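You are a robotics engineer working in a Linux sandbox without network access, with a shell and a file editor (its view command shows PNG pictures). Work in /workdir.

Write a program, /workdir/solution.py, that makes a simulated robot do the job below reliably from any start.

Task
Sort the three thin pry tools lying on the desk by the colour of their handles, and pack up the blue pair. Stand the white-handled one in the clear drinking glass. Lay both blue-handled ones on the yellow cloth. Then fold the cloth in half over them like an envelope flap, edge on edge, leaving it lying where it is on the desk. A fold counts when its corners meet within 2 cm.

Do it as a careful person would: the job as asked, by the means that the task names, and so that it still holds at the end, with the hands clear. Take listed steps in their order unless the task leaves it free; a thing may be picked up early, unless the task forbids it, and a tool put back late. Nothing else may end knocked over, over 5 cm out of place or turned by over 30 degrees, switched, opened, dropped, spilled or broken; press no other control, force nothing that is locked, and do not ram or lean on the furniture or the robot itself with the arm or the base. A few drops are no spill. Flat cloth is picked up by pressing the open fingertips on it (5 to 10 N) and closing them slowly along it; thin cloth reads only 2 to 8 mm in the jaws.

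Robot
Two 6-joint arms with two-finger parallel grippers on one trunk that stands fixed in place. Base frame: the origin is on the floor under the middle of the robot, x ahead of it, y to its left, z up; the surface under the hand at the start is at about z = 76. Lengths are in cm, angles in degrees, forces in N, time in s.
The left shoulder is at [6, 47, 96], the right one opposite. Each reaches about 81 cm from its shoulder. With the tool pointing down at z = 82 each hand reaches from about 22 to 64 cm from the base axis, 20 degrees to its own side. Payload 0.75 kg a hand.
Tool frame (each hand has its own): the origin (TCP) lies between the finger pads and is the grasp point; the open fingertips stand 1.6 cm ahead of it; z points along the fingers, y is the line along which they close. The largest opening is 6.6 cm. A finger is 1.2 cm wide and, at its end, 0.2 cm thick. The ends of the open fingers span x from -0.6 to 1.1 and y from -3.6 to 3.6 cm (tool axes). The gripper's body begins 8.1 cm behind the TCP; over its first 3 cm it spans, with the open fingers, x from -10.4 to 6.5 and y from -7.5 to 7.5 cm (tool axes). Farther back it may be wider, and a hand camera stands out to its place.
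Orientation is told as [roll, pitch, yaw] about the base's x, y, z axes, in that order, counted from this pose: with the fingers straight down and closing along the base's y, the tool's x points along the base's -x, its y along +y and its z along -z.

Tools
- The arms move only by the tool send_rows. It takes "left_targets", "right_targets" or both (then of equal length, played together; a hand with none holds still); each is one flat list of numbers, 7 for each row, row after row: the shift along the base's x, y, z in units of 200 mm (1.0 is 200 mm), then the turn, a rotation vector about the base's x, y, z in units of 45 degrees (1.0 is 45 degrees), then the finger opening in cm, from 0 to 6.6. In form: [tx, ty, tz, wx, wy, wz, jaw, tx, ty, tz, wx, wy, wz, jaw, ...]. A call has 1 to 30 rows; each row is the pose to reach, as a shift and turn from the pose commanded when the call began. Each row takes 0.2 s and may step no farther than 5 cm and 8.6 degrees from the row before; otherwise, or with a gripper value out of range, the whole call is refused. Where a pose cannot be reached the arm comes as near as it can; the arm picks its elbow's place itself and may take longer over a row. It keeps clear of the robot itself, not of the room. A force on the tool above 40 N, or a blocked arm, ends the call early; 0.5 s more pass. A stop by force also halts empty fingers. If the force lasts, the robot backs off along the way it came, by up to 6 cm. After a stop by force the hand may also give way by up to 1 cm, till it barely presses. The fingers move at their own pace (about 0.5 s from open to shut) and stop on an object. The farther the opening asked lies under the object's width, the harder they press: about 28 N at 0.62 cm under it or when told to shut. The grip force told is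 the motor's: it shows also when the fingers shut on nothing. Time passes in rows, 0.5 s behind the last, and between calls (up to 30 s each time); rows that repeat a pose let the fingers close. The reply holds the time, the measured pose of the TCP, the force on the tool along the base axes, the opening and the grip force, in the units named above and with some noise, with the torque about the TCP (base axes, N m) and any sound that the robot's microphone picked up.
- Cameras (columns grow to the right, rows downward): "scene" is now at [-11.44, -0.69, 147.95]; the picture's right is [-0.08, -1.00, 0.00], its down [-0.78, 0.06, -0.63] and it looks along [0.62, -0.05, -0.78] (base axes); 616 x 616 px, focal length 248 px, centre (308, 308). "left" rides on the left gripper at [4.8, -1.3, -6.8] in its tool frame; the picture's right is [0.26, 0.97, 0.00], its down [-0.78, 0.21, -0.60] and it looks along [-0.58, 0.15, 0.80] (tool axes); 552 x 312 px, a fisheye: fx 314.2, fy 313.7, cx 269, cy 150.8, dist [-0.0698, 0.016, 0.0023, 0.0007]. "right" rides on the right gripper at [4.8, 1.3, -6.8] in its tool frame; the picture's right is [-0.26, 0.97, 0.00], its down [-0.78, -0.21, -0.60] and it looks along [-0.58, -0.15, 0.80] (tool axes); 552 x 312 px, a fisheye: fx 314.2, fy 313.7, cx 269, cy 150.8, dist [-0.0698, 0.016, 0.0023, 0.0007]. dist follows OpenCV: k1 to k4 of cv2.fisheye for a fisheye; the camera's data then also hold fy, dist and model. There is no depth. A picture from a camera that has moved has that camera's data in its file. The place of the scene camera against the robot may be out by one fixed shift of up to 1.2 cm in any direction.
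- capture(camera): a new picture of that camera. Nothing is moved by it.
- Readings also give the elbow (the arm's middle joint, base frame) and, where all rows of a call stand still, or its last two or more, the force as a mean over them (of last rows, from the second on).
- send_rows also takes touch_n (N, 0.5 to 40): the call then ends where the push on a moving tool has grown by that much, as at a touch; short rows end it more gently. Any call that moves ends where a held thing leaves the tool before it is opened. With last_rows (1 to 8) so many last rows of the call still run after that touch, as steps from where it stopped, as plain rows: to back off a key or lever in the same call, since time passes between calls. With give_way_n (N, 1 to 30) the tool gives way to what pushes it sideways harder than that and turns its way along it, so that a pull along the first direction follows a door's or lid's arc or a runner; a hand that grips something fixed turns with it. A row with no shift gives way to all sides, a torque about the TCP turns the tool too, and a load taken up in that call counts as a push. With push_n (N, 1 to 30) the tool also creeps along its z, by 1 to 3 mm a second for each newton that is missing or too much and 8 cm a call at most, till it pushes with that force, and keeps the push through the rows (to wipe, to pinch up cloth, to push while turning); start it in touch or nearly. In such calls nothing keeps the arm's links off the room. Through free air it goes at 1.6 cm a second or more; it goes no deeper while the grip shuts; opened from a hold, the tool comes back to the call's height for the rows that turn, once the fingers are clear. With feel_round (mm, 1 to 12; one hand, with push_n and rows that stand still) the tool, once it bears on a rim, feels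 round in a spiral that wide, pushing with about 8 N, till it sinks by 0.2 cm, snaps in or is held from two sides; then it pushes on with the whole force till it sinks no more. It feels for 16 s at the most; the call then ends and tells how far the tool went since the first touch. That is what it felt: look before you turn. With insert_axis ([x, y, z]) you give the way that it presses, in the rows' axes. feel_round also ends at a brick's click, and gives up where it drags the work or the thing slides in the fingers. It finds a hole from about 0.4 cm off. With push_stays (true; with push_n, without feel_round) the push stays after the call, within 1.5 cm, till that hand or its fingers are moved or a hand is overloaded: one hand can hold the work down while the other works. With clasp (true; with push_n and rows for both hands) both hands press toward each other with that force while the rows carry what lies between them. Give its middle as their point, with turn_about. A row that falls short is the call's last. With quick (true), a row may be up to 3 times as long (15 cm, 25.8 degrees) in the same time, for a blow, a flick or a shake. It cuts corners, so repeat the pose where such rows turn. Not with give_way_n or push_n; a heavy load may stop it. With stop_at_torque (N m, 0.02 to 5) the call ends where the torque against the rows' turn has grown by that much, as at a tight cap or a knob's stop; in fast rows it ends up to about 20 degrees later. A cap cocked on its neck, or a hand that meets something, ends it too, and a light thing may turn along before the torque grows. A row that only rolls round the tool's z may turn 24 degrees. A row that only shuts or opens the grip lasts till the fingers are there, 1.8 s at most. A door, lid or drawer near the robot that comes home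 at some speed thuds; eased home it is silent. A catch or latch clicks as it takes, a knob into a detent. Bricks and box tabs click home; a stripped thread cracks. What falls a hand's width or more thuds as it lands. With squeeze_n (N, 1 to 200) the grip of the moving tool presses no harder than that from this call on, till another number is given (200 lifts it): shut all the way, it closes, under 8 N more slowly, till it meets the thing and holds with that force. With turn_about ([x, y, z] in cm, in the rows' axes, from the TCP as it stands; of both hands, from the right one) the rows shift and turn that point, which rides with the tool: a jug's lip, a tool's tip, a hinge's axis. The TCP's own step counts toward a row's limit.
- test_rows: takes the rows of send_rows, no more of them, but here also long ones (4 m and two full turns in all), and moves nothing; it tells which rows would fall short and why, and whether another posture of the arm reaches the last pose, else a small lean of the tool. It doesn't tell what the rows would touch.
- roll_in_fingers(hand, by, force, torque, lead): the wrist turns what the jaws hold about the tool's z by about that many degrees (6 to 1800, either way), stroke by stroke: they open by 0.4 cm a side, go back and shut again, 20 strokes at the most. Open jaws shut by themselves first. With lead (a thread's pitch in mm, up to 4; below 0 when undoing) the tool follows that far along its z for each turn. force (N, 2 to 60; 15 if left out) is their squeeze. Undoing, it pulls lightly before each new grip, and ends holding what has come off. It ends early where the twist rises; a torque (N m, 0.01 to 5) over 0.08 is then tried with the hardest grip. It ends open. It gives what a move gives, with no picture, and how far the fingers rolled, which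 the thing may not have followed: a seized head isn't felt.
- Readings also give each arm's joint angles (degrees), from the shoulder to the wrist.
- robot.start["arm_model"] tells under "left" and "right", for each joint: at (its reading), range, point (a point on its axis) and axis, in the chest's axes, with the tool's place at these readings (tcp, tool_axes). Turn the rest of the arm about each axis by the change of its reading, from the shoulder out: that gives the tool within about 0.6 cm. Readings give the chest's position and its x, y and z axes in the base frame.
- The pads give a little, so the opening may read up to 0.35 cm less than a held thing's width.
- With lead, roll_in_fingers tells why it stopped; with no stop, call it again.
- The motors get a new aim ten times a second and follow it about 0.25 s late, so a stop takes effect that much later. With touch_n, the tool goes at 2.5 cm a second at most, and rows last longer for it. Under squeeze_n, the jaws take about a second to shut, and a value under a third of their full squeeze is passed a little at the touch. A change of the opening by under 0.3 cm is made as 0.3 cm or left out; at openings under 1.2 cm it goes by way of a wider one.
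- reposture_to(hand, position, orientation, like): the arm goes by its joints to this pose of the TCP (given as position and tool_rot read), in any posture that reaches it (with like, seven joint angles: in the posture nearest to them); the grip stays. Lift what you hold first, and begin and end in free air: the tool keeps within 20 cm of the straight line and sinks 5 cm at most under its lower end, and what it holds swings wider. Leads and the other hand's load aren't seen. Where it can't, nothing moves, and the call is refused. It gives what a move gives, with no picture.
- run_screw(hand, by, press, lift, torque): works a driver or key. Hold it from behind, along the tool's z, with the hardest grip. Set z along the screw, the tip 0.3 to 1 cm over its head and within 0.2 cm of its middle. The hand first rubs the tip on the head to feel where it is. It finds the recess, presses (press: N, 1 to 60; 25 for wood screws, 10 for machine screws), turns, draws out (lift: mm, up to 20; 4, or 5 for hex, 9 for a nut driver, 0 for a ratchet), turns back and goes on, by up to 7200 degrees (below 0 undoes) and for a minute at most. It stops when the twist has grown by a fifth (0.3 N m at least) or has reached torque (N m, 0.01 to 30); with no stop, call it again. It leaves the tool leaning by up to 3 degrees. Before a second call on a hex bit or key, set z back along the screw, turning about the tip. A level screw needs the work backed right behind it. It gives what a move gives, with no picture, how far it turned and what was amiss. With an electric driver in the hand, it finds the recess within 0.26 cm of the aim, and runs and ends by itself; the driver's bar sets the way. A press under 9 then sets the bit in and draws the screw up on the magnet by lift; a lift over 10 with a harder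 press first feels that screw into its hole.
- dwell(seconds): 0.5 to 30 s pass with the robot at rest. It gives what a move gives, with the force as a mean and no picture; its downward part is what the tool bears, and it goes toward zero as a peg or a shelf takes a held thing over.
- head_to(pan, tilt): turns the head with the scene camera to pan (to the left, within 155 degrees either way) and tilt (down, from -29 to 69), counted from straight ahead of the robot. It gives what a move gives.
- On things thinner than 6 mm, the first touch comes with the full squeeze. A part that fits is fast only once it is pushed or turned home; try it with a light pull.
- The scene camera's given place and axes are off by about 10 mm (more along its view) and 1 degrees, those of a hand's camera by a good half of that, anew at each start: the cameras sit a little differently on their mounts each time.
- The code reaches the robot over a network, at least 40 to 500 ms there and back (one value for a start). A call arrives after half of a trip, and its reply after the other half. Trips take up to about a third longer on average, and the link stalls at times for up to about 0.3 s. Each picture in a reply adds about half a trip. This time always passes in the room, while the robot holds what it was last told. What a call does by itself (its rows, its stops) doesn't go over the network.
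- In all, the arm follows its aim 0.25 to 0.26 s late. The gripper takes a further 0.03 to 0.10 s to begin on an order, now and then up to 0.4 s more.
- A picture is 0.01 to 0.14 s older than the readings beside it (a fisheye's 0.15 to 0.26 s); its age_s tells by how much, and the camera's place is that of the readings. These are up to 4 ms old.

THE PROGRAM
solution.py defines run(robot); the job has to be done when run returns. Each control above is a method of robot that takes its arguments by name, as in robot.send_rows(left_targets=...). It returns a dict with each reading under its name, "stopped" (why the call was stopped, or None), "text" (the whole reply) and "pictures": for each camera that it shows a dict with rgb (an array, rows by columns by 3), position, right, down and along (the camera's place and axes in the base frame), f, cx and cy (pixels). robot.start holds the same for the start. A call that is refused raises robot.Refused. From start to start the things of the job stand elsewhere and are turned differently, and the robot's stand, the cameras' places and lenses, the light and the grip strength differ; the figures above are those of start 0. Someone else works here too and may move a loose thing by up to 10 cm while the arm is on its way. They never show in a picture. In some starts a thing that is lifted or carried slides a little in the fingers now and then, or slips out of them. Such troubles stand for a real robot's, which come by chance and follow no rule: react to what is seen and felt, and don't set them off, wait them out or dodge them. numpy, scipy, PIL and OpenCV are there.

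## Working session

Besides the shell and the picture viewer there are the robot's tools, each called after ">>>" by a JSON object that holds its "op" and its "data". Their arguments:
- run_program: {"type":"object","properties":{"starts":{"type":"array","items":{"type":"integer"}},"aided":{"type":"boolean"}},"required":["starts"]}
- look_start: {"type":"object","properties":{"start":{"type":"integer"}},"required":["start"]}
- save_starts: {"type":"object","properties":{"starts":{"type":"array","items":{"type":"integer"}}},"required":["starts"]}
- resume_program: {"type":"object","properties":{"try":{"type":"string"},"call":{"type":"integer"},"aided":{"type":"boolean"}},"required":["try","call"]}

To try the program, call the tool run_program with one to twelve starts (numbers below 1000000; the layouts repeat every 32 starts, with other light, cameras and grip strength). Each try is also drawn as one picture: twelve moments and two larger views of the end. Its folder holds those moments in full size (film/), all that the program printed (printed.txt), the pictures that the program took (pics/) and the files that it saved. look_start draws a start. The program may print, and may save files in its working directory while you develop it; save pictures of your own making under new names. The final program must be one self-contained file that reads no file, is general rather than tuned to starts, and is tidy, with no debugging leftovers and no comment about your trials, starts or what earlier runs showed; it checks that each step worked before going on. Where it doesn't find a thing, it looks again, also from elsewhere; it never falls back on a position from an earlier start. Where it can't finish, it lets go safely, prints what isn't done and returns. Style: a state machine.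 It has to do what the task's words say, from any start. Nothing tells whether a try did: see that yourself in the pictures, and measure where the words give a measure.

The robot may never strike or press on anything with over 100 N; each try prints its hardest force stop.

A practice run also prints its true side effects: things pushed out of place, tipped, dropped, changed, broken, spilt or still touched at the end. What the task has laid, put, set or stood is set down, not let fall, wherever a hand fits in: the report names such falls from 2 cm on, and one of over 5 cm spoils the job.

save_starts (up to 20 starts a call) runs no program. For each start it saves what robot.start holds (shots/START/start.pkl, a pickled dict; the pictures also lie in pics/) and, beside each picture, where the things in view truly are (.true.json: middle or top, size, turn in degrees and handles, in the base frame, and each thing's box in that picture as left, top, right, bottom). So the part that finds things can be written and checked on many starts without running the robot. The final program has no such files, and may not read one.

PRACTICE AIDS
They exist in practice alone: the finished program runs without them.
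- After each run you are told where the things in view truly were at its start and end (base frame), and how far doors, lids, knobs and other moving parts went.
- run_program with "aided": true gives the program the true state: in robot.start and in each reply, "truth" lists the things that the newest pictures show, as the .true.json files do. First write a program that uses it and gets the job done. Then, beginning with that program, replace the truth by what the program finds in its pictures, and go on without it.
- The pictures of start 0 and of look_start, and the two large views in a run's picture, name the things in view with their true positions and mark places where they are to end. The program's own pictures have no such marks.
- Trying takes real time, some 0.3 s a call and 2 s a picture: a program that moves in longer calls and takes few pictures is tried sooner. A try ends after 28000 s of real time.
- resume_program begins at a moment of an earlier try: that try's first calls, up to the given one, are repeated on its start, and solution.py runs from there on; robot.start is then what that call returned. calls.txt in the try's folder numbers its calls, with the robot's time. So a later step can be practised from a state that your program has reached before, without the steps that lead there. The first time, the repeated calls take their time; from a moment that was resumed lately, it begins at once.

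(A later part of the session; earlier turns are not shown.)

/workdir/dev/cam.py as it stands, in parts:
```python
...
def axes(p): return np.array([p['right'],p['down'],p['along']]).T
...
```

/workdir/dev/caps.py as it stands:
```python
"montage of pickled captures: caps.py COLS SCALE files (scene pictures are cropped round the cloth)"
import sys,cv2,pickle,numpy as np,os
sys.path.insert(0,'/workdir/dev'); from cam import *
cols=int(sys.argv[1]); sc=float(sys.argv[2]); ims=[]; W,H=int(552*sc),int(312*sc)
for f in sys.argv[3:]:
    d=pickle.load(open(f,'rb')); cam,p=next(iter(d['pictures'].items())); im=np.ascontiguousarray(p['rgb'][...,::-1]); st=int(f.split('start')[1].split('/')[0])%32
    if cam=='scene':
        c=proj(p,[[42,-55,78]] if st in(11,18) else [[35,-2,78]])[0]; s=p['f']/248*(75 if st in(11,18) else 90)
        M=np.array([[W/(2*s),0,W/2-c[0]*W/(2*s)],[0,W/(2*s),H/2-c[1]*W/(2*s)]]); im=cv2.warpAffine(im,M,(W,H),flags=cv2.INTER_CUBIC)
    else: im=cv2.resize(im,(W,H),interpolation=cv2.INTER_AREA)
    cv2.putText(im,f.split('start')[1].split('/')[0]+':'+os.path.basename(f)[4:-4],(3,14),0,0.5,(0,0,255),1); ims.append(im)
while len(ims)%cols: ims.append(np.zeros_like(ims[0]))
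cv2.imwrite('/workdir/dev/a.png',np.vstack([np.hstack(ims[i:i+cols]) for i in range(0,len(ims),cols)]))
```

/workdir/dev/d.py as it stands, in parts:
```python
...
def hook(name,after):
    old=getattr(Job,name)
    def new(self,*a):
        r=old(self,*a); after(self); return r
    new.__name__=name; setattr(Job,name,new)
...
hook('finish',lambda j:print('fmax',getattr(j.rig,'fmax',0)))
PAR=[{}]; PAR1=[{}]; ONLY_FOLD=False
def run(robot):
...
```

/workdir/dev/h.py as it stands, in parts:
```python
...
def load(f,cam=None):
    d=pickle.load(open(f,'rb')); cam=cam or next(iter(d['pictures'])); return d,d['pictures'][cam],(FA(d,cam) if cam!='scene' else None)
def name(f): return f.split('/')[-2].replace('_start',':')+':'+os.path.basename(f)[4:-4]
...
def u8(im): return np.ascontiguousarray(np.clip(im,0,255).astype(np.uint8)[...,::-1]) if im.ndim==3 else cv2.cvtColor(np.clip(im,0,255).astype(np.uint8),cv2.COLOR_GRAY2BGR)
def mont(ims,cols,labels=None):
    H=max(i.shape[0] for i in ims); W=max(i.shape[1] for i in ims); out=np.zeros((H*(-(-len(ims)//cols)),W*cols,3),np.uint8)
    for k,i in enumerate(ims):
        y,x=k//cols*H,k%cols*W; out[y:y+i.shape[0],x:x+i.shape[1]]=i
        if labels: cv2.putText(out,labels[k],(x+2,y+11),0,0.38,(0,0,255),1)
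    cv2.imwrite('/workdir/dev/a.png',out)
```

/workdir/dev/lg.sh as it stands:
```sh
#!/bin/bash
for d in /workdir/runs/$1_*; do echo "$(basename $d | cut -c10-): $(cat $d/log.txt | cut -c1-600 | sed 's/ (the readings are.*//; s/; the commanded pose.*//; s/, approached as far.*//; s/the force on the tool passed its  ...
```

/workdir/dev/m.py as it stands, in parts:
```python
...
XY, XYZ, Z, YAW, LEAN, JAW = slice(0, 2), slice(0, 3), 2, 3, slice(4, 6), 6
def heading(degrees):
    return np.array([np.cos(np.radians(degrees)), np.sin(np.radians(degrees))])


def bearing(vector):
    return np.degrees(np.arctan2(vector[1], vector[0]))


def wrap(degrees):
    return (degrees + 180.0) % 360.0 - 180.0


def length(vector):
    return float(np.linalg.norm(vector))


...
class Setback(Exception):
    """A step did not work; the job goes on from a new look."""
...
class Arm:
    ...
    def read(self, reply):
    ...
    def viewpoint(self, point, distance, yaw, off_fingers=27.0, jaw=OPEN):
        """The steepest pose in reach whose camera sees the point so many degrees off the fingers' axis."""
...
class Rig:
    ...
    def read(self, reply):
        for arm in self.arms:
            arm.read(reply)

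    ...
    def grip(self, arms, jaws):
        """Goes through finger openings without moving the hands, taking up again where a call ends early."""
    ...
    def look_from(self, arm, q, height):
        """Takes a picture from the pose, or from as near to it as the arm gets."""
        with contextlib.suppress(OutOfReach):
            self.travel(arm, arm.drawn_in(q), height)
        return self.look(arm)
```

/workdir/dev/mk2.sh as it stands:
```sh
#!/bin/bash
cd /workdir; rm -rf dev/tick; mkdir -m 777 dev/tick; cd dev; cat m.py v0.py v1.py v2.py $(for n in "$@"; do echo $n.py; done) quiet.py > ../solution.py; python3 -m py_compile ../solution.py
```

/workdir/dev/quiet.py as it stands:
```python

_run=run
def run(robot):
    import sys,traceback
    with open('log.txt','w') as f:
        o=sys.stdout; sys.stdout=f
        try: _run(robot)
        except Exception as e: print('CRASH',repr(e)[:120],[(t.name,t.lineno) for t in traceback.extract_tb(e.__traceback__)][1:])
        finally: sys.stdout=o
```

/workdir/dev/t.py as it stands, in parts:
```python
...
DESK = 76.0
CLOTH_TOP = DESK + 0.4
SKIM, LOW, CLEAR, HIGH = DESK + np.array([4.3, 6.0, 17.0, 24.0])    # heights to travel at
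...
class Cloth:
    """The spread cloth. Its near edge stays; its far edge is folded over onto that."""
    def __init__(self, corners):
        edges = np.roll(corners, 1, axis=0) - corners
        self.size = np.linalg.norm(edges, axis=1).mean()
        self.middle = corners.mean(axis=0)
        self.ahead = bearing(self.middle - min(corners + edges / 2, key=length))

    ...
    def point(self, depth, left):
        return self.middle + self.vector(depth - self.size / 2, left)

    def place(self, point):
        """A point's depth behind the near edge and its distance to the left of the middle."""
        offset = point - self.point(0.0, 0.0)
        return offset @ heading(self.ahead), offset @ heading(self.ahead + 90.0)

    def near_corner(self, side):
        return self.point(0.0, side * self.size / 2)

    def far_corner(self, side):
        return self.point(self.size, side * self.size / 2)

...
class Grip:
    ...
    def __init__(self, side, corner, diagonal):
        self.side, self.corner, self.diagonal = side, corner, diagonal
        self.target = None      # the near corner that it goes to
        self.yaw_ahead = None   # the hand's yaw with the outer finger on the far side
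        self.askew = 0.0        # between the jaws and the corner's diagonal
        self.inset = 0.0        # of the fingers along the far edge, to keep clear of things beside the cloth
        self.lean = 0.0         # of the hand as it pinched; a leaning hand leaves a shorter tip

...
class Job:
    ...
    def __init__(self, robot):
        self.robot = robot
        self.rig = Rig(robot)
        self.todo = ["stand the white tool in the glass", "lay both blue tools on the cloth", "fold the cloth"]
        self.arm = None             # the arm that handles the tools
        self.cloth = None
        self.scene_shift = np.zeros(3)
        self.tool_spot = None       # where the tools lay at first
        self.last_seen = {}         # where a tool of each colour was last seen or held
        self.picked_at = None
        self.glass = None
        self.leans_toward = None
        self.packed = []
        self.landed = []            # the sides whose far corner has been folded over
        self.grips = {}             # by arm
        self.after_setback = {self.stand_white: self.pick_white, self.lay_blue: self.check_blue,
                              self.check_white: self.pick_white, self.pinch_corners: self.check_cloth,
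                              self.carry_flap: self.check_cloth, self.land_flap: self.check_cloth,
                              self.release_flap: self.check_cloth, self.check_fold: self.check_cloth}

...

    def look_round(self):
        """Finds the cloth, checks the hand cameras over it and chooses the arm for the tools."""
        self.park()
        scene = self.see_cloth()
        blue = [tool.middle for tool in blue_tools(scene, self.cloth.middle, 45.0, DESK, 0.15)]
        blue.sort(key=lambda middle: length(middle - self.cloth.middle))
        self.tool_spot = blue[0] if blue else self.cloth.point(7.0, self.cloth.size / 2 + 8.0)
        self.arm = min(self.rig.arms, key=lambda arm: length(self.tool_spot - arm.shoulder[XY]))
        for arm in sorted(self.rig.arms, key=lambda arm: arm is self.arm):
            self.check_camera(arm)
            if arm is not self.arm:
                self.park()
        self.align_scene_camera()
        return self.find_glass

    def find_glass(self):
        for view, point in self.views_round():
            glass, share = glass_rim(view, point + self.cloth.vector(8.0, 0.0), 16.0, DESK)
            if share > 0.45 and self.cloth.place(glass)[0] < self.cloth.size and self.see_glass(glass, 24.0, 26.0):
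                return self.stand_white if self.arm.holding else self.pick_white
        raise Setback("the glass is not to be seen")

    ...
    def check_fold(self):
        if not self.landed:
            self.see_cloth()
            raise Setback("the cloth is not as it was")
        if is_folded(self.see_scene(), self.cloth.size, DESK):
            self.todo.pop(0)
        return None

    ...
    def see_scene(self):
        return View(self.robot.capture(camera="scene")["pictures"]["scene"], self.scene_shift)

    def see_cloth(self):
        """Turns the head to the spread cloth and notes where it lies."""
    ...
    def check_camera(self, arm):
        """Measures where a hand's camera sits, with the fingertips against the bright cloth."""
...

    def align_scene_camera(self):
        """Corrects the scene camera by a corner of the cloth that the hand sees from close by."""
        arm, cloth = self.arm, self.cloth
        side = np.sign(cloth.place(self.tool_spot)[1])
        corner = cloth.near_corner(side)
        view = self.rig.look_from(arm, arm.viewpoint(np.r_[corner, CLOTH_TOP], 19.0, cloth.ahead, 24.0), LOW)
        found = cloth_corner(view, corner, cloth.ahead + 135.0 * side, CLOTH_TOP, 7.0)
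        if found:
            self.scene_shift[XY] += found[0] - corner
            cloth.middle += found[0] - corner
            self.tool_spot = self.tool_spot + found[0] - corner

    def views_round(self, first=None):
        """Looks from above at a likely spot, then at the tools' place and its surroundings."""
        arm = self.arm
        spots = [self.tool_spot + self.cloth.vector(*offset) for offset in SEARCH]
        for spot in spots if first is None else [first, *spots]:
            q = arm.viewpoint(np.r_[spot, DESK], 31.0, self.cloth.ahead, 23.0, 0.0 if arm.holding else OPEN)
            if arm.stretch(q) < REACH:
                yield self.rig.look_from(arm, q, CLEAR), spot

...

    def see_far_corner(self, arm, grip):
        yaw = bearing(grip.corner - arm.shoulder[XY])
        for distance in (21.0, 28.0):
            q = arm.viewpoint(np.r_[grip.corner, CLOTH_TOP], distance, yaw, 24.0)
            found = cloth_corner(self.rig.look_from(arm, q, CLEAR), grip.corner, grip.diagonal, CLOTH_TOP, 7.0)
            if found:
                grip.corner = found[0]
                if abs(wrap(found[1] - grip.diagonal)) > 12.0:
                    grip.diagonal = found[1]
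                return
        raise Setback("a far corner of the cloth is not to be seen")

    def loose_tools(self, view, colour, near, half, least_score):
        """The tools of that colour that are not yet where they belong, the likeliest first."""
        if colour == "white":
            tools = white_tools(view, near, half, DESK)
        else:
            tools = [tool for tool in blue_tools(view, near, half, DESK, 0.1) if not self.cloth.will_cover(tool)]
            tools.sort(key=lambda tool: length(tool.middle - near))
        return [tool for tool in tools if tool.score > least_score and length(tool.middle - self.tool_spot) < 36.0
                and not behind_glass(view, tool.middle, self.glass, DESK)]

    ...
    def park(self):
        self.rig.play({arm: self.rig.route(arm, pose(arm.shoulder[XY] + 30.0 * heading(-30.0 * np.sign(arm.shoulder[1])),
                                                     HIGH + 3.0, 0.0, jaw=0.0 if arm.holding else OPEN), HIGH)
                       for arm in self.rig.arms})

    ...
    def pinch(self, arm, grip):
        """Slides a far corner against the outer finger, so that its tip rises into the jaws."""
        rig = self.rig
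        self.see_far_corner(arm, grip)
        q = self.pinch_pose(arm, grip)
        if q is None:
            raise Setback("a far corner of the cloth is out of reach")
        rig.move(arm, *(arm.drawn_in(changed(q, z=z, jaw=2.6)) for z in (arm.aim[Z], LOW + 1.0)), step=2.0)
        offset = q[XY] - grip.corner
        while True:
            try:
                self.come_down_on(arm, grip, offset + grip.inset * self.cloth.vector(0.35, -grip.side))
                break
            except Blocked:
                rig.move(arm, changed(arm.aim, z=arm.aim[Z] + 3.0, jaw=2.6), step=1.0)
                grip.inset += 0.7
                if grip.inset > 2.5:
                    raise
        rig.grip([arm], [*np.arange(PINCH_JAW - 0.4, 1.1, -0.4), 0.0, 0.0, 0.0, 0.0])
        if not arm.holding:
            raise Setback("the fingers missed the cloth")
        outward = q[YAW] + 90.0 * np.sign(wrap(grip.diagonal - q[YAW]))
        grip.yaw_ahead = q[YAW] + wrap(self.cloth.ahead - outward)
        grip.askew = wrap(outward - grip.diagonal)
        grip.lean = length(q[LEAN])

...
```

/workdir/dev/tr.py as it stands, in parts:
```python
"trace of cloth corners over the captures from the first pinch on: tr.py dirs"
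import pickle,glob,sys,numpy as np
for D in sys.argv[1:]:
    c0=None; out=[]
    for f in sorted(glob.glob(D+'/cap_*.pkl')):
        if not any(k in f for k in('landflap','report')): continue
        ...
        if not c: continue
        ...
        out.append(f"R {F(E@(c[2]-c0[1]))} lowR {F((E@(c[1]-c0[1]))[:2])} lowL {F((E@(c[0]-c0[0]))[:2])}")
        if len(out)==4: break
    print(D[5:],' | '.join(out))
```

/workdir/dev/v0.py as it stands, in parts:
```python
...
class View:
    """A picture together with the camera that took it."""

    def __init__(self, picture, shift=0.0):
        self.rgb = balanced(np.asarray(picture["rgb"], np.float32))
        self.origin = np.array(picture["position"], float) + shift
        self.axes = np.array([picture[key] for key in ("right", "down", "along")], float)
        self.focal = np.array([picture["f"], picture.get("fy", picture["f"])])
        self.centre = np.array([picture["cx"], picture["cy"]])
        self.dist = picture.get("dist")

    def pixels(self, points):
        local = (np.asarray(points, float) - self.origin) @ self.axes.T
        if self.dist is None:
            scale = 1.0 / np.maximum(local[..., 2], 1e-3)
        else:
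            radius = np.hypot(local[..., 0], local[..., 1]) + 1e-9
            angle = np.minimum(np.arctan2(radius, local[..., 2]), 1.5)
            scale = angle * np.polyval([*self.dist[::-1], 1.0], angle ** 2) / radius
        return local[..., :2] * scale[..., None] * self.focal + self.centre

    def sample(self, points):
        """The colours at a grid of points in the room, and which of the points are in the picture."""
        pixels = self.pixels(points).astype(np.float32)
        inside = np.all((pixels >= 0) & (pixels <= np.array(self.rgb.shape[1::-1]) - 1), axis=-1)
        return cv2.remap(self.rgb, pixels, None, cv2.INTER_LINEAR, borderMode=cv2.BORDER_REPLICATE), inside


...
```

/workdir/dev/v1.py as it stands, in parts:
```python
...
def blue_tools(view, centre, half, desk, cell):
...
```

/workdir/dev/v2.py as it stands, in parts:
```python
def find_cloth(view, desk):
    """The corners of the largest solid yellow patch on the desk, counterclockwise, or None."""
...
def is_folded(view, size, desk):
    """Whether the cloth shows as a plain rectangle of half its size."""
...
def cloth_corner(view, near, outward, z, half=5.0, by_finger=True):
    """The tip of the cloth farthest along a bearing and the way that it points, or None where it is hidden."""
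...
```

View /workdir/dev/a.png

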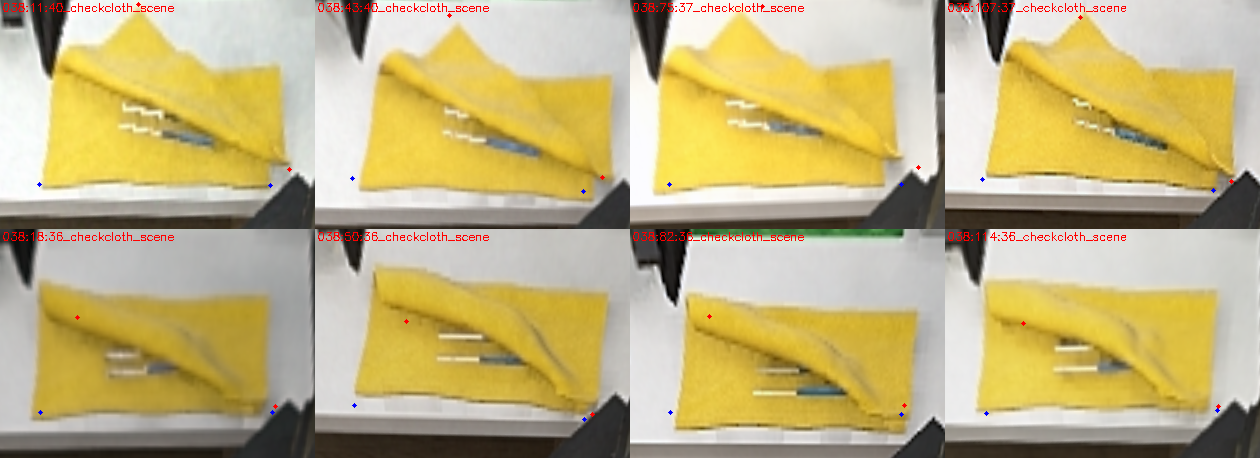

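```bash
cd /workdir && sed -i 's/out.append(f"R {F(E@(c\[2\]-c0\[1\]))} .*/out.append(f"C {F(E@(c[2]-c0[1]))} D {F(E@(c[3]-c0[0]))}")/; s/len(out)==4/len(out)==2/' dev/tr.py && python3 dev/tr.py runs/038_start{11,43,18,50,82,114} runs/037_start{18,50,82} runs/029_start{18,50,82} runs/028_start{50,82}; python3 dev/caps.py 4 0.57 $(for s in 038_start11 038_start75 038_start18 038_start82 037_start18 029_start18; do ls runs/$s/cap_*_pinched_right.pkl | head -1; ls runs/$s/cap_*_landflap_right.pkl | head -1; done)
```

```text
038_start11 C 7.6,-1.1,9.8 D 26.4,-12.2,0.2 | C 5.6,-1.6,8.2 D 26.0,-12.9,0.2
038_start43 C 9.0,-1.9,10.2 D 25.4,-11.1,0.2 | C 4.2,-1.7,7.9 D 24.3,-12.6,0.2
038_start18 C 7.0,0.6,9.3 D 14.2,-4.9,1.3 | C 4.7,1.3,7.7 D 14.1,-4.7,1.0
038_start50 C 5.7,-1.1,9.8 D 13.3,-6.8,0.9 | C 3.7,0.7,7.9 D 13.2,-6.9,0.9
038_start82 C 5.4,0.1,9.5 D 13.9,-5.4,1.0 | C 4.6,1.8,7.7 D 13.9,-5.4,1.0
038_start114 C 6.4,-0.0,9.4 D 13.1,-5.2,1.1 | C 5.1,1.4,7.8 D 12.9,-5.2,1.1
037_start18 C 7.6,2.5,10.6 D 26.4,-8.7,0.2 | C 4.2,2.5,8.5 D 24.4,-9.0,0.1
037_start50 C 6.4,1.6,9.6 D 20.4,-4.5,0.6 | C 4.3,1.8,8.0 D 19.8,-4.5,0.7
037_start82 C 5.2,1.8,8.4 D 16.4,-3.7,2.7 | C 4.6,2.5,6.8 D 16.1,-3.7,2.7
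029_start18 C 7.3,4.0,7.8 D 28.1,-7.9,0.2 | C 4.6,3.3,5.3 D 25.2,-7.3,0.0
029_start50 C 6.0,3.2,8.0 D 26.2,-8.1,0.2 | C 4.4,3.0,5.3 D 25.6,-8.2,0.2
029_start82 C 5.9,1.5,8.8 D 18.7,-4.0,0.5 | C 2.8,3.0,6.0 D 18.8,-4.1,0.5
028_start50 C 5.9,-0.8,11.7 D 27.0,-16.5,0.2 | C 2.4,0.8,9.0 D 26.7,-16.8,0.2
028_start82 C 7.0,-0.1,11.8 D 27.6,-14.8,0.2 | C 4.2,-0.2,9.0 D 27.3,-15.4,0.2
```

View /workdir/dev/a.png

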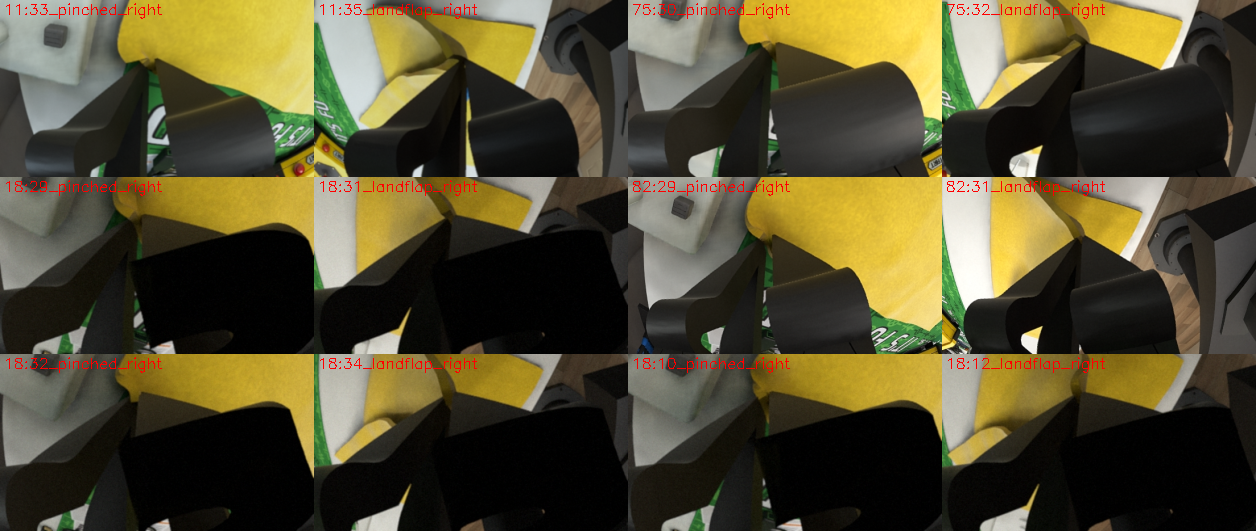

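```bash
cd /workdir && cat > dev/p.py <<'E'
ONLY_FOLD=True
PAR1=[dict(bow1=0.2,turn1=18),dict(bow1=0.2,turn1=5),dict(bow1=0.2,turn1=18),dict(bow1=0.2,turn1=5),dict(bow1=0.2,turn1=-10),dict(bow1=0.2,turn1=-10)]
E
bash dev/mk2.sh t d p
```

```text
(no output)
```

>>> {"op": "run_program", "data": {"starts": [18,50,82,114,146,178], "aided": true}}

```text
start 18: the program ran to its end; ended at 103 s after 92 calls; force stops 0; side effects: none; picture: runs/039_start18/film.png
truly, at the start (base frame, cm): pry tool middle [59.6, -32.7, 76.4], turned -135.0 degrees; beaker top [64.9, -49.8, 77.2], turned 30.0 degrees; pry tool middle [56.0, -36.2, 76.4], turned -135.0 degrees; microfibre cloth middle [44.5, -61.9, 76.3], its own corners [[44.8, -38.2, 76.3], [21.8, -61.0, 76.4], [44.1, -84.4, 76.5], [67.0, -61.7, 76.7]], 100% lying open; pry tool middle [52.5, -39.8, 76.4], turned -135.0 degrees; right desk area top [44.6, -61.8, 76.0], turned -135.0 degrees; rinsing glass middle [64.9, -49.8, 80.6], turned 30.0 degrees
truly, at the end (base frame, cm): pry tool middle [59.6, -32.7, 76.4], turned -135.0 degrees; beaker top [64.9, -49.8, 77.2], turned 30.0 degrees; pry tool middle [56.0, -36.2, 76.4], turned -135.0 degrees; microfibre cloth middle [39.3, -58.5, 76.9], its own corners [[45.0, -39.5, 76.3], [21.6, -61.9, 76.5], [22.4, -62.5, 77.4], [51.3, -52.8, 77.3]], 53% lying open; pry tool middle [52.5, -39.8, 76.4], turned -135.0 degrees; right desk area top [44.6, -61.8, 76.0], turned -135.0 degrees
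truly, parts that move: task lamp switch slides from 0 (shut) to 7 (open) mm: 0 at the start, 0 to 0 on the way, 0 at the end; start button slides from 0 (shut) to 3 (open) mm: -0 at the start, -0 to -0 on the way, -0 at the end; select button slides from 0 (shut) to 3 (open) mm: -0 at the start, -0 to -0 on the way, -0 at the end; joystick turns from 0 (shut) to -12 (open) degrees: -0 at the start, -0 to -0 on the way, -0 at the end; b button slides from 0 (shut) to 3 (open) mm: -0 at the start, -0 to -0 on the way, -0 at the end; arcade control panel turns from 0 (shut) to 75 (open) degrees: -0 at the start, -0 to -0 on the way, -0 at the end; y button slides from 0 (shut) to 3 (open) mm: -0 at the start, -0 to -0 on the way, -0 at the end; x button slides from 0 (shut) to 3 (open) mm: -0 at the start, -0 to -0 on the way, -0 at the end

start 50: the program ran to its end; ended at 110 s after 88 calls; force stops 0; side effects: none; picture: runs/039_start50/film.png
truly, at the start (base frame, cm): pry tool middle [59.6, -32.7, 76.4], turned -135.0 degrees; beaker top [64.9, -49.8, 77.2], turned 30.0 degrees; pry tool middle [56.0, -36.2, 76.4], turned -135.0 degrees; microfibre cloth middle [44.5, -61.9, 76.3], its own corners [[44.8, -38.3, 76.3], [21.8, -61.0, 76.4], [44.1, -84.4, 76.5], [67.0, -61.7, 76.7]], 100% lying open; pry tool middle [52.5, -39.8, 76.4], turned -135.0 degrees; right desk area top [44.5, -61.8, 76.0], turned -135.0 degrees; rinsing glass middle [64.9, -49.8, 80.6], turned 30.0 degrees
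truly, at the end (base frame, cm): pry tool middle [59.6, -32.7, 76.4], turned -135.0 degrees; beaker top [64.9, -49.8, 77.2], turned 30.0 degrees; pry tool middle [56.0, -36.2, 76.4], turned -135.0 degrees; microfibre cloth middle [38.3, -58.5, 76.9], its own corners [[45.7, -40.0, 76.3], [20.6, -60.6, 76.4], [20.8, -61.5, 77.2], [49.7, -53.4, 77.2]], 52% lying open; pry tool middle [52.5, -39.8, 76.4], turned -135.0 degrees; right desk area top [44.5, -61.8, 76.0], turned -135.0 degrees
truly, parts that move: start button slides from 0 (shut) to 3 (open) mm: -0 at the start, -0 to -0 on the way, -0 at the end; joystick turns from 0 (shut) to -12 (open) degrees: -0 at the start, -0 to -0 on the way, -0 at the end; r button slides from 0 (shut) to 3 (open) mm: -0 at the start, -0 to -0 on the way, -0 at the end; arcade control panel turns from 0 (shut) to 75 (open) degrees: -0 at the start, -0 to -0 on the way, -0 at the end; select button slides from 0 (shut) to 3 (open) mm: -0 at the start, -0 to -0 on the way, -0 at the end; b button slides from 0 (shut) to 3 (open) mm: -0 at the start, -0 to -0 on the way, -0 at the end; a button slides from 0 (shut) to 3 (open) mm: -0 at the start, -0 to -0 on the way, -0 at the end; y button slides from 0 (shut) to 3 (open) mm: -0 at the start, -0 to -0 on the way, -0 at the end

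start 82: the program ran to its end; ended at 119 s after 82 calls; force stops 0; side effects: none; picture: runs/039_start82/film.png
truly, at the start (base frame, cm): pry tool middle [59.6, -32.7, 76.4], turned -135.0 degrees; beaker top [64.9, -49.8, 77.2], turned 30.0 degrees; pry tool middle [56.0, -36.2, 76.4], turned -135.0 degrees; microfibre cloth middle [44.5, -61.9, 76.3], its own corners [[44.8, -38.3, 76.3], [21.8, -61.0, 76.4], [44.1, -84.4, 76.5], [67.0, -61.7, 76.7]], 100% lying open; pry tool middle [52.5, -39.8, 76.4], turned -135.0 degrees; right desk area top [44.5, -61.8, 76.0], turned -135.0 degrees; rinsing glass middle [64.9, -49.8, 80.6], turned 30.0 degrees
truly, at the end (base frame, cm): pry tool middle [59.6, -32.7, 76.4], turned -135.0 degrees; beaker top [64.9, -49.8, 77.2], turned 30.0 degrees; pry tool middle [56.0, -36.2, 76.4], turned -135.0 degrees; microfibre cloth middle [38.9, -58.7, 76.9], its own corners [[45.1, -39.8, 76.3], [21.3, -61.7, 76.4], [21.8, -62.6, 77.2], [49.9, -52.7, 77.2]], 53% lying open; pry tool middle [52.5, -39.8, 76.4], turned -135.0 degrees; right desk area top [44.5, -61.8, 76.0], turned -135.0 degrees
truly, parts that move: task lamp switch slides from 0 (shut) to 7 (open) mm: 0 at the start, 0 to 0 on the way, 0 at the end; start button slides from 0 (shut) to 3 (open) mm: -0 at the start, -0 to -0 on the way, -0 at the end; joystick turns from 0 (shut) to -12 (open) degrees: -0 at the start, -0 to -0 on the way, -0 at the end; arcade control panel turns from 0 (shut) to 75 (open) degrees: -0 at the start, -0 to -0 on the way, -0 at the end; select button slides from 0 (shut) to 3 (open) mm: -0 at the start, -0 to -0 on the way, -0 at the end; b button slides from 0 (shut) to 3 (open) mm: -0 at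 the start, -0 to -0 on the way, -0 at the end; a button slides from 0 (shut) to 3 (open) mm: -0 at the start, -0 to -0 on the way, -0 at the end; r button slides from 0 (shut) to 3 (open) mm: -0 at the start, -0 to -0 on the way, -0 at the end

start 114: the program ran to its end; ended at 95 s after 79 calls; force stops 0; side effects: none; picture: runs/039_start114/film.png
truly, at the start (base frame, cm): pry tool middle [59.6, -32.7, 76.4], turned -135.0 degrees; beaker top [64.9, -49.8, 77.2], turned 30.0 degrees; pry tool middle [56.0, -36.2, 76.4], turned -135.0 degrees; microfibre cloth middle [44.5, -61.9, 76.3], its own corners [[44.8, -38.2, 76.3], [21.8, -61.0, 76.4], [44.1, -84.4, 76.5], [67.0, -61.7, 76.7]], 100% lying open; pry tool middle [52.5, -39.8, 76.4], turned -135.0 degrees; right desk area top [44.6, -61.8, 76.0], turned -135.0 degrees; rinsing glass middle [64.9, -49.8, 80.6], turned 30.0 degrees
truly, at the end (base frame, cm): pry tool middle [59.6, -32.7, 76.4], turned -135.0 degrees; beaker top [64.9, -49.8, 77.2], turned 30.0 degrees; pry tool middle [56.0, -36.2, 76.4], turned -135.0 degrees; microfibre cloth middle [39.4, -58.8, 76.9], its own corners [[45.0, -39.6, 76.3], [21.5, -61.9, 76.4], [22.6, -62.8, 77.4], [51.5, -53.8, 77.3]], 53% lying open; pry tool middle [52.5, -39.8, 76.4], turned -135.0 degrees; right desk area top [44.6, -61.8, 76.0], turned -135.0 degrees
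truly, parts that move: task lamp switch slides from 0 (shut) to 7 (open) mm: 0 at the start, 0 to 0 on the way, 0 at the end; joystick turns from 0 (shut) to -12 (open) degrees: -0 at the start, -0 to -0 on the way, -0 at the end; arcade control panel turns from 0 (shut) to 75 (open) degrees: -0 at the start, -0 to -0 on the way, -0 at the end; r button slides from 0 (shut) to 3 (open) mm: -0 at the start, -0 to -0 on the way, -0 at the end; start button slides from 0 (shut) to 3 (open) mm: -0 at the start, -0 to -0 on the way, -0 at the end; select button slides from 0 (shut) to 3 (open) mm: -0 at the start, -0 to -0 on the way, -0 at the end; b button slides from 0 (shut) to 3 (open) mm: -0 at the start, -0 to -0 on the way, -0 at the end; a button slides from 0 (shut) to 3 (open) mm: -0 at the start, -0 to -0 on the way, -0 at the end

start 146: the program ran to its end; ended at 112 s after 97 calls; force stops 0; side effects: none; picture: runs/039_start146/film.png
truly, at the start (base frame, cm): pry tool middle [59.6, -32.7, 76.4], turned -135.0 degrees; beaker top [64.9, -49.8, 77.2], turned 30.0 degrees; pry tool middle [56.0, -36.2, 76.4], turned -135.0 degrees; microfibre cloth middle [44.5, -61.9, 76.3], its own corners [[44.8, -38.2, 76.3], [21.8, -61.0, 76.4], [44.1, -84.4, 76.5], [67.0, -61.7, 76.7]], 100% lying open; pry tool middle [52.5, -39.8, 76.4], turned -135.0 degrees; right desk area top [44.6, -61.8, 76.0], turned -135.0 degrees
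truly, at the end (base frame, cm): pry tool middle [59.6, -32.7, 76.4], turned -135.0 degrees; beaker top [64.9, -49.8, 77.2], turned 30.0 degrees; pry tool middle [56.0, -36.2, 76.4], turned -135.0 degrees; microfibre cloth middle [37.9, -58.7, 76.9], its own corners [[45.4, -40.2, 76.3], [20.2, -60.5, 76.4], [20.4, -61.5, 77.0], [49.6, -53.8, 77.3]], 52% lying open; pry tool middle [52.5, -39.8, 76.4], turned -135.0 degrees; right desk area top [44.6, -61.8, 76.0], turned -135.0 degrees
truly, parts that move: start button slides from 0 (shut) to 3 (open) mm: -0 at the start, -0 to -0 on the way, -0 at the end; select button slides from 0 (shut) to 3 (open) mm: -0 at the start, -0 to -0 on the way, -0 at the end; b button slides from 0 (shut) to 3 (open) mm: -0 at the start, -0 to -0 on the way, -0 at the end; joystick turns from 0 (shut) to -12 (open) degrees: -0 at the start, -0 to -0 on the way, -0 at the end; a button slides from 0 (shut) to 3 (open) mm: -0 at the start, -0 to -0 on the way, -0 at the end; arcade control panel turns from 0 (shut) to 75 (open) degrees: -0 at the start, -0 to -0 on the way, -0 at the end; y button slides from 0 (shut) to 3 (open) mm: -0 at the start, -0 to -0 on the way, -0 at the end; x button slides from 0 (shut) to 3 (open) mm: -0 at the start, -0 to -0 on the way, -0 at the end

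start 178: the program ran to its end; ended at 120 s after 72 calls; force stops 0; side effects: none; picture: runs/039_start178/film.png
truly, at the start (base frame, cm): pry tool middle [59.6, -32.7, 76.4], turned -135.0 degrees; beaker top [64.9, -49.8, 77.2], turned 30.0 degrees; pry tool middle [56.0, -36.2, 76.4], turned -135.0 degrees; microfibre cloth middle [44.5, -61.9, 76.3], its own corners [[44.8, -38.2, 76.3], [21.8, -61.0, 76.4], [44.1, -84.4, 76.5], [67.0, -61.7, 76.7]], 100% lying open; pry tool middle [52.5, -39.8, 76.4], turned -135.0 degrees; right desk area top [44.6, -61.8, 76.0], turned -135.0 degrees; rinsing glass middle [64.9, -49.8, 80.6], turned 30.0 degrees; task lamp switch middle [41.3, -85.4, 78.8], slid to 0.0 (shut 0.0, open 0.7)
truly, at the end (base frame, cm): pry tool middle [59.6, -32.7, 76.4], turned -135.0 degrees; beaker top [64.9, -49.8, 77.2], turned 30.0 degrees; pry tool middle [56.0, -36.2, 76.4], turned -135.0 degrees; microfibre cloth middle [44.5, -61.9, 76.3], its own corners [[44.8, -38.2, 76.3], [21.8, -61.0, 76.4], [44.1, -84.4, 76.5], [67.0, -61.7, 76.7]], 100% lying open; pry tool middle [52.5, -39.8, 76.4], turned -135.0 degrees; right desk area top [44.6, -61.8, 76.0], turned -135.0 degrees
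truly, parts that move: task lamp switch slides from 0 (shut) to 7 (open) mm: 0 at the start, 0 to 0 on the way, 0 at the end; select button slides from 0 (shut) to 3 (open) mm: -0 at the start, -0 to -0 on the way, -0 at the end; start button slides from 0 (shut) to 3 (open) mm: -0 at the start, -0 to -0 on the way, -0 at the end; b button slides from 0 (shut) to 3 (open) mm: -0 at the start, -0 to -0 on the way, -0 at the end; a button slides from 0 (shut) to 3 (open) mm: -0 at the start, -0 to -0 on the way, -0 at the end; arcade control panel turns from 0 (shut) to 75 (open) degrees: -0 at the start, -0 to -0 on the way, -0 at the end; joystick turns from 0 (shut) to -12 (open) degrees: -0 at the start, -0 to -0 on the way, -0 at the end; y button slides from 0 (shut) to 3 (open) mm: -0 at the start, -0 to -0 on the way, -0 at the end
```

```bash
cd /workdir && bash dev/lg.sh 039 | cut -c1-400; ls runs/039_start178/cap*; python3 dev/caps.py 4 0.57 $(ls runs/039_start178/cap_*right.pkl | head -8)
```

```text
114: 0 bow1=0.2 turn1=18 z 76.7 76.6 g0.64/-2/0.7 held [14.8 -5. 1.] [2.5 0.6 2.8] lag 0.1 LAID [14.8 -5. 1.] [1.4 0.2 1.] 15.6 1.7 drag [0.5 0.1] [-1.1 0.] Done. fmax 7.4 
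178: 1 bow1=0.2 turn1=5 pinch_corners: a far corner of the cloth is not to be seen pinch_corners: a far corner of the cloth is not to be seen pinch_corners: a far corner of the cloth is not to be seen pinch_corners: a far corner of the cloth is not to be seen pinch_corners: a far corner of the cloth is not to be seen pinch_corners: a far corner of the cloth is not to be seen Not done: fold the clo
18: 2 bow1=0.2 turn1=18 z 76.7 77.1 g0.27/0/0.7 held [13.9 -4.9 1.] [2.3 0.8 2.7] lag 0.1 LAID [13.9 -4.9 1.] [1. 0.1 0.9] 14.8 1.3 drag [0.4 -0.] [-0.8 0.] Done. fmax 8.3 
82: 3 bow1=0.2 turn1=5 z 76.7 77.5 g0.58/-4/0.7 held [12.9 -4.9 0.9] [1.9 0.6 3.1] lag 0.2 LAID [12.9 -4.9 0.9] [1. -0.2 0.8] 13.8 1.3 drag [0.8 0.1] [-1.4 0.] Done. fmax 8.0 
146: 4 bow1=0.2 turn1=-10 z 76.7 77.1 g0.51/-1/0.7 held [12.7 -6.4 1.] [2.3 0.1 2.7] lag 0.0 LAID [12.8 -6.3 1.] [0.9 -0.5 0.6] 14.3 1.2 drag [1.2 -0.] [-3. 0.1] Done. fmax 8.6 
50: 5 bow1=0.2 turn1=-10 z 76.7 77.0 g0.54/-2/0.7 held [12.5 -6.3 0.9] [1.7 0.2 2.7] lag -0.0 LAID [12.5 -6.3 0.9] [0.8 -0.5 0.8] 14.0 1.2 drag [1.3 0.3] [-2.5 0.3] Done. fmax 8.6 
runs/039_start178/cap_00_seecloth_scene.pkl
runs/039_start178/cap_01_seecloth_scene.pkl
runs/039_start178/cap_02_checkcamera_right.pkl
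runs/039_start178/cap_03_alignscenecamera_right.pkl
runs/039_start178/cap_04_viewsround_right.pkl
runs/039_start178/cap_05_seeglass_right.pkl
runs/039_start178/cap_06_checkcloth_scene.pkl
runs/039_start178/cap_07_seefarcorner_right.pkl
runs/039_start178/cap_08_seefarcorner_right.pkl
runs/039_start178/cap_09_checkcloth_scene.pkl
runs/039_start178/cap_10_seefarcorner_right.pkl
runs/039_start178/cap_11_seefarcorner_right.pkl
runs/039_start178/cap_12_checkcloth_scene.pkl
runs/039_start178/cap_13_seefarcorner_right.pkl
runs/039_start178/cap_14_seefarcorner_right.pkl
runs/039_start178/cap_15_checkcloth_scene.pkl
runs/039_start178/cap_16_seefarcorner_right.pkl
runs/039_start178/cap_17_seefarcorner_right.pkl
runs/039_start178/cap_18_checkcloth_scene.pkl
runs/039_start178/cap_19_seefarcorner_right.pkl
runs/039_start178/cap_20_seefarcorner_right.pkl
runs/039_start178/cap_21_checkcloth_scene.pkl
runs/039_start178/cap_22_seefarcorner_right.pkl
runs/039_start178/cap_23_seefarcorner_right.pkl
```

View /workdir/dev/a.png

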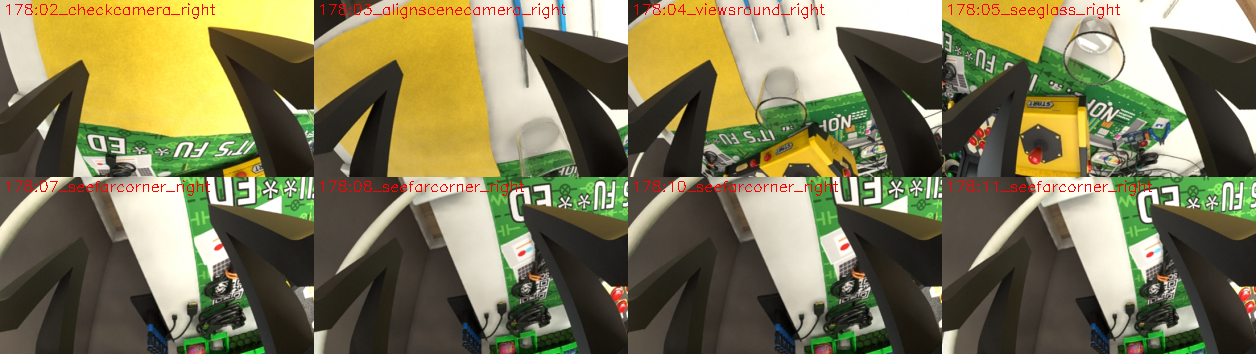

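```bash
cd /workdir && cat > /tmp/x.py <<'E'
exec(open('/workdir/dev/h.py').read())
ims=[]
for f in sorted(glob.glob('runs/039_start178/cap_0*scene.pkl'))[:3]+['runs/039_start146/cap_01_seecloth_scene.pkl']:
    d=pickle.load(open(f,'rb')); p=d['pictures']['scene']; v=View(p); c=find_cloth(v,76.); print(name(f),c.ravel(),p['position'],p['along'],p['f'],d.get('head pan, tilt'))
    T=[np.array(t['own_corners']) for t in d.get('truth') or [] if 'cloth' in t['name']][0]
    im=u8(v.rgb)
    for q in v.pixels(T): cv2.circle(im,tuple(int(x) for x in q),2,(0,0,255),-1)
    for q in v.pixels(np.c_[c,[76.3]*4]): cv2.circle(im,tuple(int(x) for x in q),2,(255,0,0),-1)
    m=v.pixels(T.mean(0)).astype(int); ims.append(cv2.resize(im[max(m[1]-100,0):m[1]+100,max(m[0]-100,0):m[0]+100],None,fx=1.55,fy=1.55))
mont(ims,4)
E
python3 /tmp/x.py
```

```text
039:178:00_seecloth_scene [ 23.86 -65.95  48.07 -92.68  72.22 -70.81  48.01 -44.08] [-12.02  -4.52 148.61] [ 0.6  -0.31 -0.73] 246.9 [-27.6, 47.2]
039:178:01_seecloth_scene [ 23.18 -66.97  47.69 -92.43  71.56 -69.44  47.04 -43.99] [-13.45  -7.74 149.95] [ 0.53 -0.56 -0.64] 246.9 [-27.6, 47.2]
039:178:06_checkcloth_scene [ 23.18 -66.98  47.7  -92.43  71.56 -69.44  47.04 -43.99] [-13.45  -7.74 149.95] [ 0.53 -0.56 -0.64] 246.9 [-46.9, 39.7]
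039:146:01_seecloth_scene [ 22.63 -61.88  47.   -86.25  70.25 -63.    45.88 -38.63] [-13.29  -7.27 149.54] [ 0.53 -0.52 -0.67] 272.2 [-31.5, 42.1]
```

View /workdir/dev/a.png

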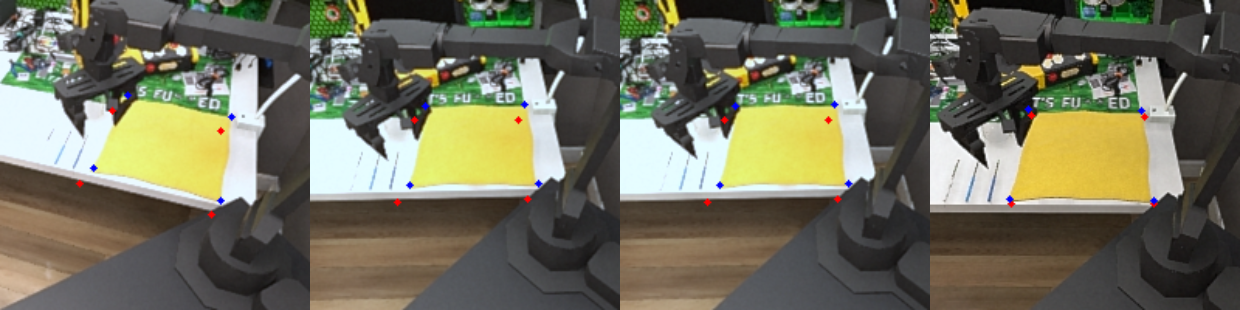

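```bash
cd /workdir/dev && python3 - <<'E'
t=open('t.py').read(); v0=open('v0.py').read(); d=open('d.py').read()
def rep(s,a,b,n=1):
    assert s.count(a)==n,(a,s.count(a)); return s.replace(a,b)
v0=rep(v0,"def __init__(self, picture, shift=0.0):","def __init__(self, picture, shift=0.0, turn=np.eye(3)):")
v0=rep(v0,'self.axes = np.array([picture[key]','self.axes = turn @ np.array([picture[key]')
v0=rep(v0,'''"""A picture together with the camera that took it."""''','''"""A picture together with the camera that took it, shifted and turned to where that truly sits."""''')
t=rep(t,"self.scene_shift = np.zeros(3)","self.scene_turn = np.eye(3)")
t=rep(t,'["scene"], self.scene_shift)','["scene"], turn=self.scene_turn)')
t=rep(t,t[t.index("    def look_round("):t.index("    def find_glass(")],'''    def look_round(self):
        """Finds the cloth, checks the cameras by it and chooses the arm for the tools."""
        self.park()
        scene = self.see_cloth()
        self.note_tool_spot(scene)
        self.arm = min(self.rig.arms, key=lambda arm: length(self.tool_spot - arm.shoulder[XY]))
        for arm in sorted(self.rig.arms, key=lambda arm: arm is self.arm):
            self.check_camera(arm)
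            if arm is not self.arm:
                self.park()
        self.align_scene_camera(scene)
        return self.find_glass

''')
t=rep(t,t[t.index("    def align_scene_camera("):t.index("    def views_round(")],'''    def note_tool_spot(self, scene):
        cloth = self.cloth
        blue = [tool.middle for tool in blue_tools(scene, cloth.middle, 45.0, DESK, 0.15)]
        self.tool_spot = min(blue, key=lambda middle: length(middle - cloth.middle),
                             default=cloth.point(7.0, cloth.size / 2 + 8.0))

    def align_scene_camera(self, scene):
        """Corrects the scene camera by a corner of the cloth that the hand sees from close by."""
        cloth = self.cloth
        side = np.sign(cloth.place(self.tool_spot)[1])
        supposed = cloth.near_corner(side)
        corner, _ = self.see_corner(self.arm, supposed, cloth.ahead + 135.0 * side, cloth.ahead)
        rays = [scene.axes @ (np.r_[point, CLOTH_TOP] - scene.origin) for point in (corner, supposed)]
        turn = Rotation.from_rotvec(np.cross(*rays) / np.prod([length(ray) for ray in rays])).as_matrix()
        self.scene_turn, scene.axes = turn @ self.scene_turn, turn @ scene.axes
        self.cloth = Cloth(find_cloth(scene, DESK))
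        self.note_tool_spot(scene)

    def see_corner(self, arm, near, outward, yaw):
        """Looks at a corner of the cloth from close by; where that fails, searches from higher up."""
        def look(spot, distance, off_fingers, half):
            q = arm.viewpoint(np.r_[spot, CLOTH_TOP], distance, yaw, off_fingers)
            return cloth_corner(self.rig.look_from(arm, q, CLEAR), spot, outward, CLOTH_TOP, half)

        found = look(near, 21.0, 26.0, 7.0)
        for aside in (0.0, 5.0, -5.0):
            if found:
                return found
            rough = look(near + aside * heading(yaw + 90.0), 29.0, 32.0, 13.0)
            found = rough and (look(rough[0], 21.0, 24.0, 7.0) or rough)
        if found:
            return found
        raise Setback("a corner of the cloth is not to be seen")

''')
t=rep(t,t[t.index("    def see_far_corner("):t.index("    def loose_tools(")],"")
t=rep(t,"""        self.see_far_corner(arm, grip)
""","""        grip.corner, points = self.see_corner(arm, grip.corner, grip.diagonal, bearing(grip.corner - arm.shoulder[XY]))
        if abs(wrap(points - grip.diagonal)) > 12.0:
            grip.diagonal = points
""")
t=rep(t,"if is_folded(self.see_scene(), self.cloth.size, DESK):","if len(self.landed) == 2 and is_folded(self.see_scene(), self.cloth.size, DESK):")
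d=rep(d,"PAR=[{}]; PAR1","""def aligned(j):
    T=[np.array(t['own_corners']) for t in j.robot.start.get('truth') or [] if 'cloth' in t['name']]
    if T: c=j.cloth; print('al',round(np.degrees(Rotation.from_matrix(j.scene_turn).magnitude()),1),round(max(length(T[0][k,:2]-q) for k,q in enumerate((c.near_corner(1),c.near_corner(-1),c.far_corner(-1),c.far_corner(1)))),1),end=' ')
hook('align_scene_camera',aligned)
PAR=[{}]; PAR1""")
open('t.py','w').write(t); open('v0.py','w').write(v0); open('d.py','w').write(d)
E
cd /workdir; cat > /tmp/x.py <<'E'
exec(open('/workdir/dev/h.py').read())
for f in ['runs/039_start178/cap_01_seecloth_scene.pkl']+sorted(glob.glob('runs/03[68]*/cap_01_seecloth_scene.pkl')):
    d=pickle.load(open(f,'rb')); p=d['pictures']['scene']; v=View(p); c=find_cloth(v,76.)
    T=[np.array(t['own_corners']) for t in d.get('truth') or [] if 'cloth' in t['name']][0][:,:2]
    err=lambda c:[round(min(length(t-q) for q in c),1) for t in T]
    sup=min(c,key=lambda q:length(q-T[0])); rays=[v.axes@(np.r_[q,76.4]-v.origin) for q in (T[0],sup)]
    turn=Rotation.from_rotvec(np.cross(*rays)/np.prod([length(r) for r in rays])).as_matrix(); v.axes=turn@v.axes
    print(name(f)[:7],max(err(c)),'shift',max(err(c+T[0]-sup)),'turn',err(find_cloth(v,76.)))
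E
python3 /tmp/x.py
cat > dev/p.py <<'E'
ONLY_FOLD=False
PAR1=[dict(peak1=12.5,lift1=3.3),dict(peak1=14.5,lift1=4.0)]
E
bash dev/mk2.sh t d p
```

```text
039:178 9.0 shift 3.0 turn [0.1, 0.8, 1.4, 0.7]
036:1:0 4.7 shift 3.8 turn [0.3, 1.8, 3.1, 3.1]
036:117 3.3 shift 2.1 turn [0.1, 0.6, 2.0, 2.0]
036:16: 1.5 shift 1.6 turn [0.1, 0.4, 1.8, 1.8]
036:2:0 2.2 shift 0.9 turn [0.1, 0.4, 0.5, 0.7]
036:3:0 5.1 shift 3.3 turn [0.1, 1.1, 1.8, 2.2]
036:4:0 4.2 shift 2.3 turn [0.2, 0.7, 1.7, 1.8]
036:6:0 1.3 shift 1.6 turn [0.2, 0.8, 1.9, 1.9]
036:7:0 2.1 shift 1.1 turn [0.1, 0.6, 0.7, 0.7]
038:107 4.3 shift 2.9 turn [0.2, 0.8, 0.3, 0.8]
038:11: 2.5 shift 2.0 turn [0.0, 1.6, 0.3, 1.9]
038:114 3.4 shift 1.9 turn [0.3, 0.7, 0.6, 1.1]
038:43: 2.4 shift 2.5 turn [0.1, 1.3, 2.0, 2.9]
038:50: 4.7 shift 2.5 turn [0.1, 1.5, 0.9, 1.8]
038:75: 3.5 shift 2.5 turn [0.1, 0.3, 2.7, 2.6]
038:82: 3.9 shift 2.6 turn [0.0, 1.8, 2.0, 3.4]
```

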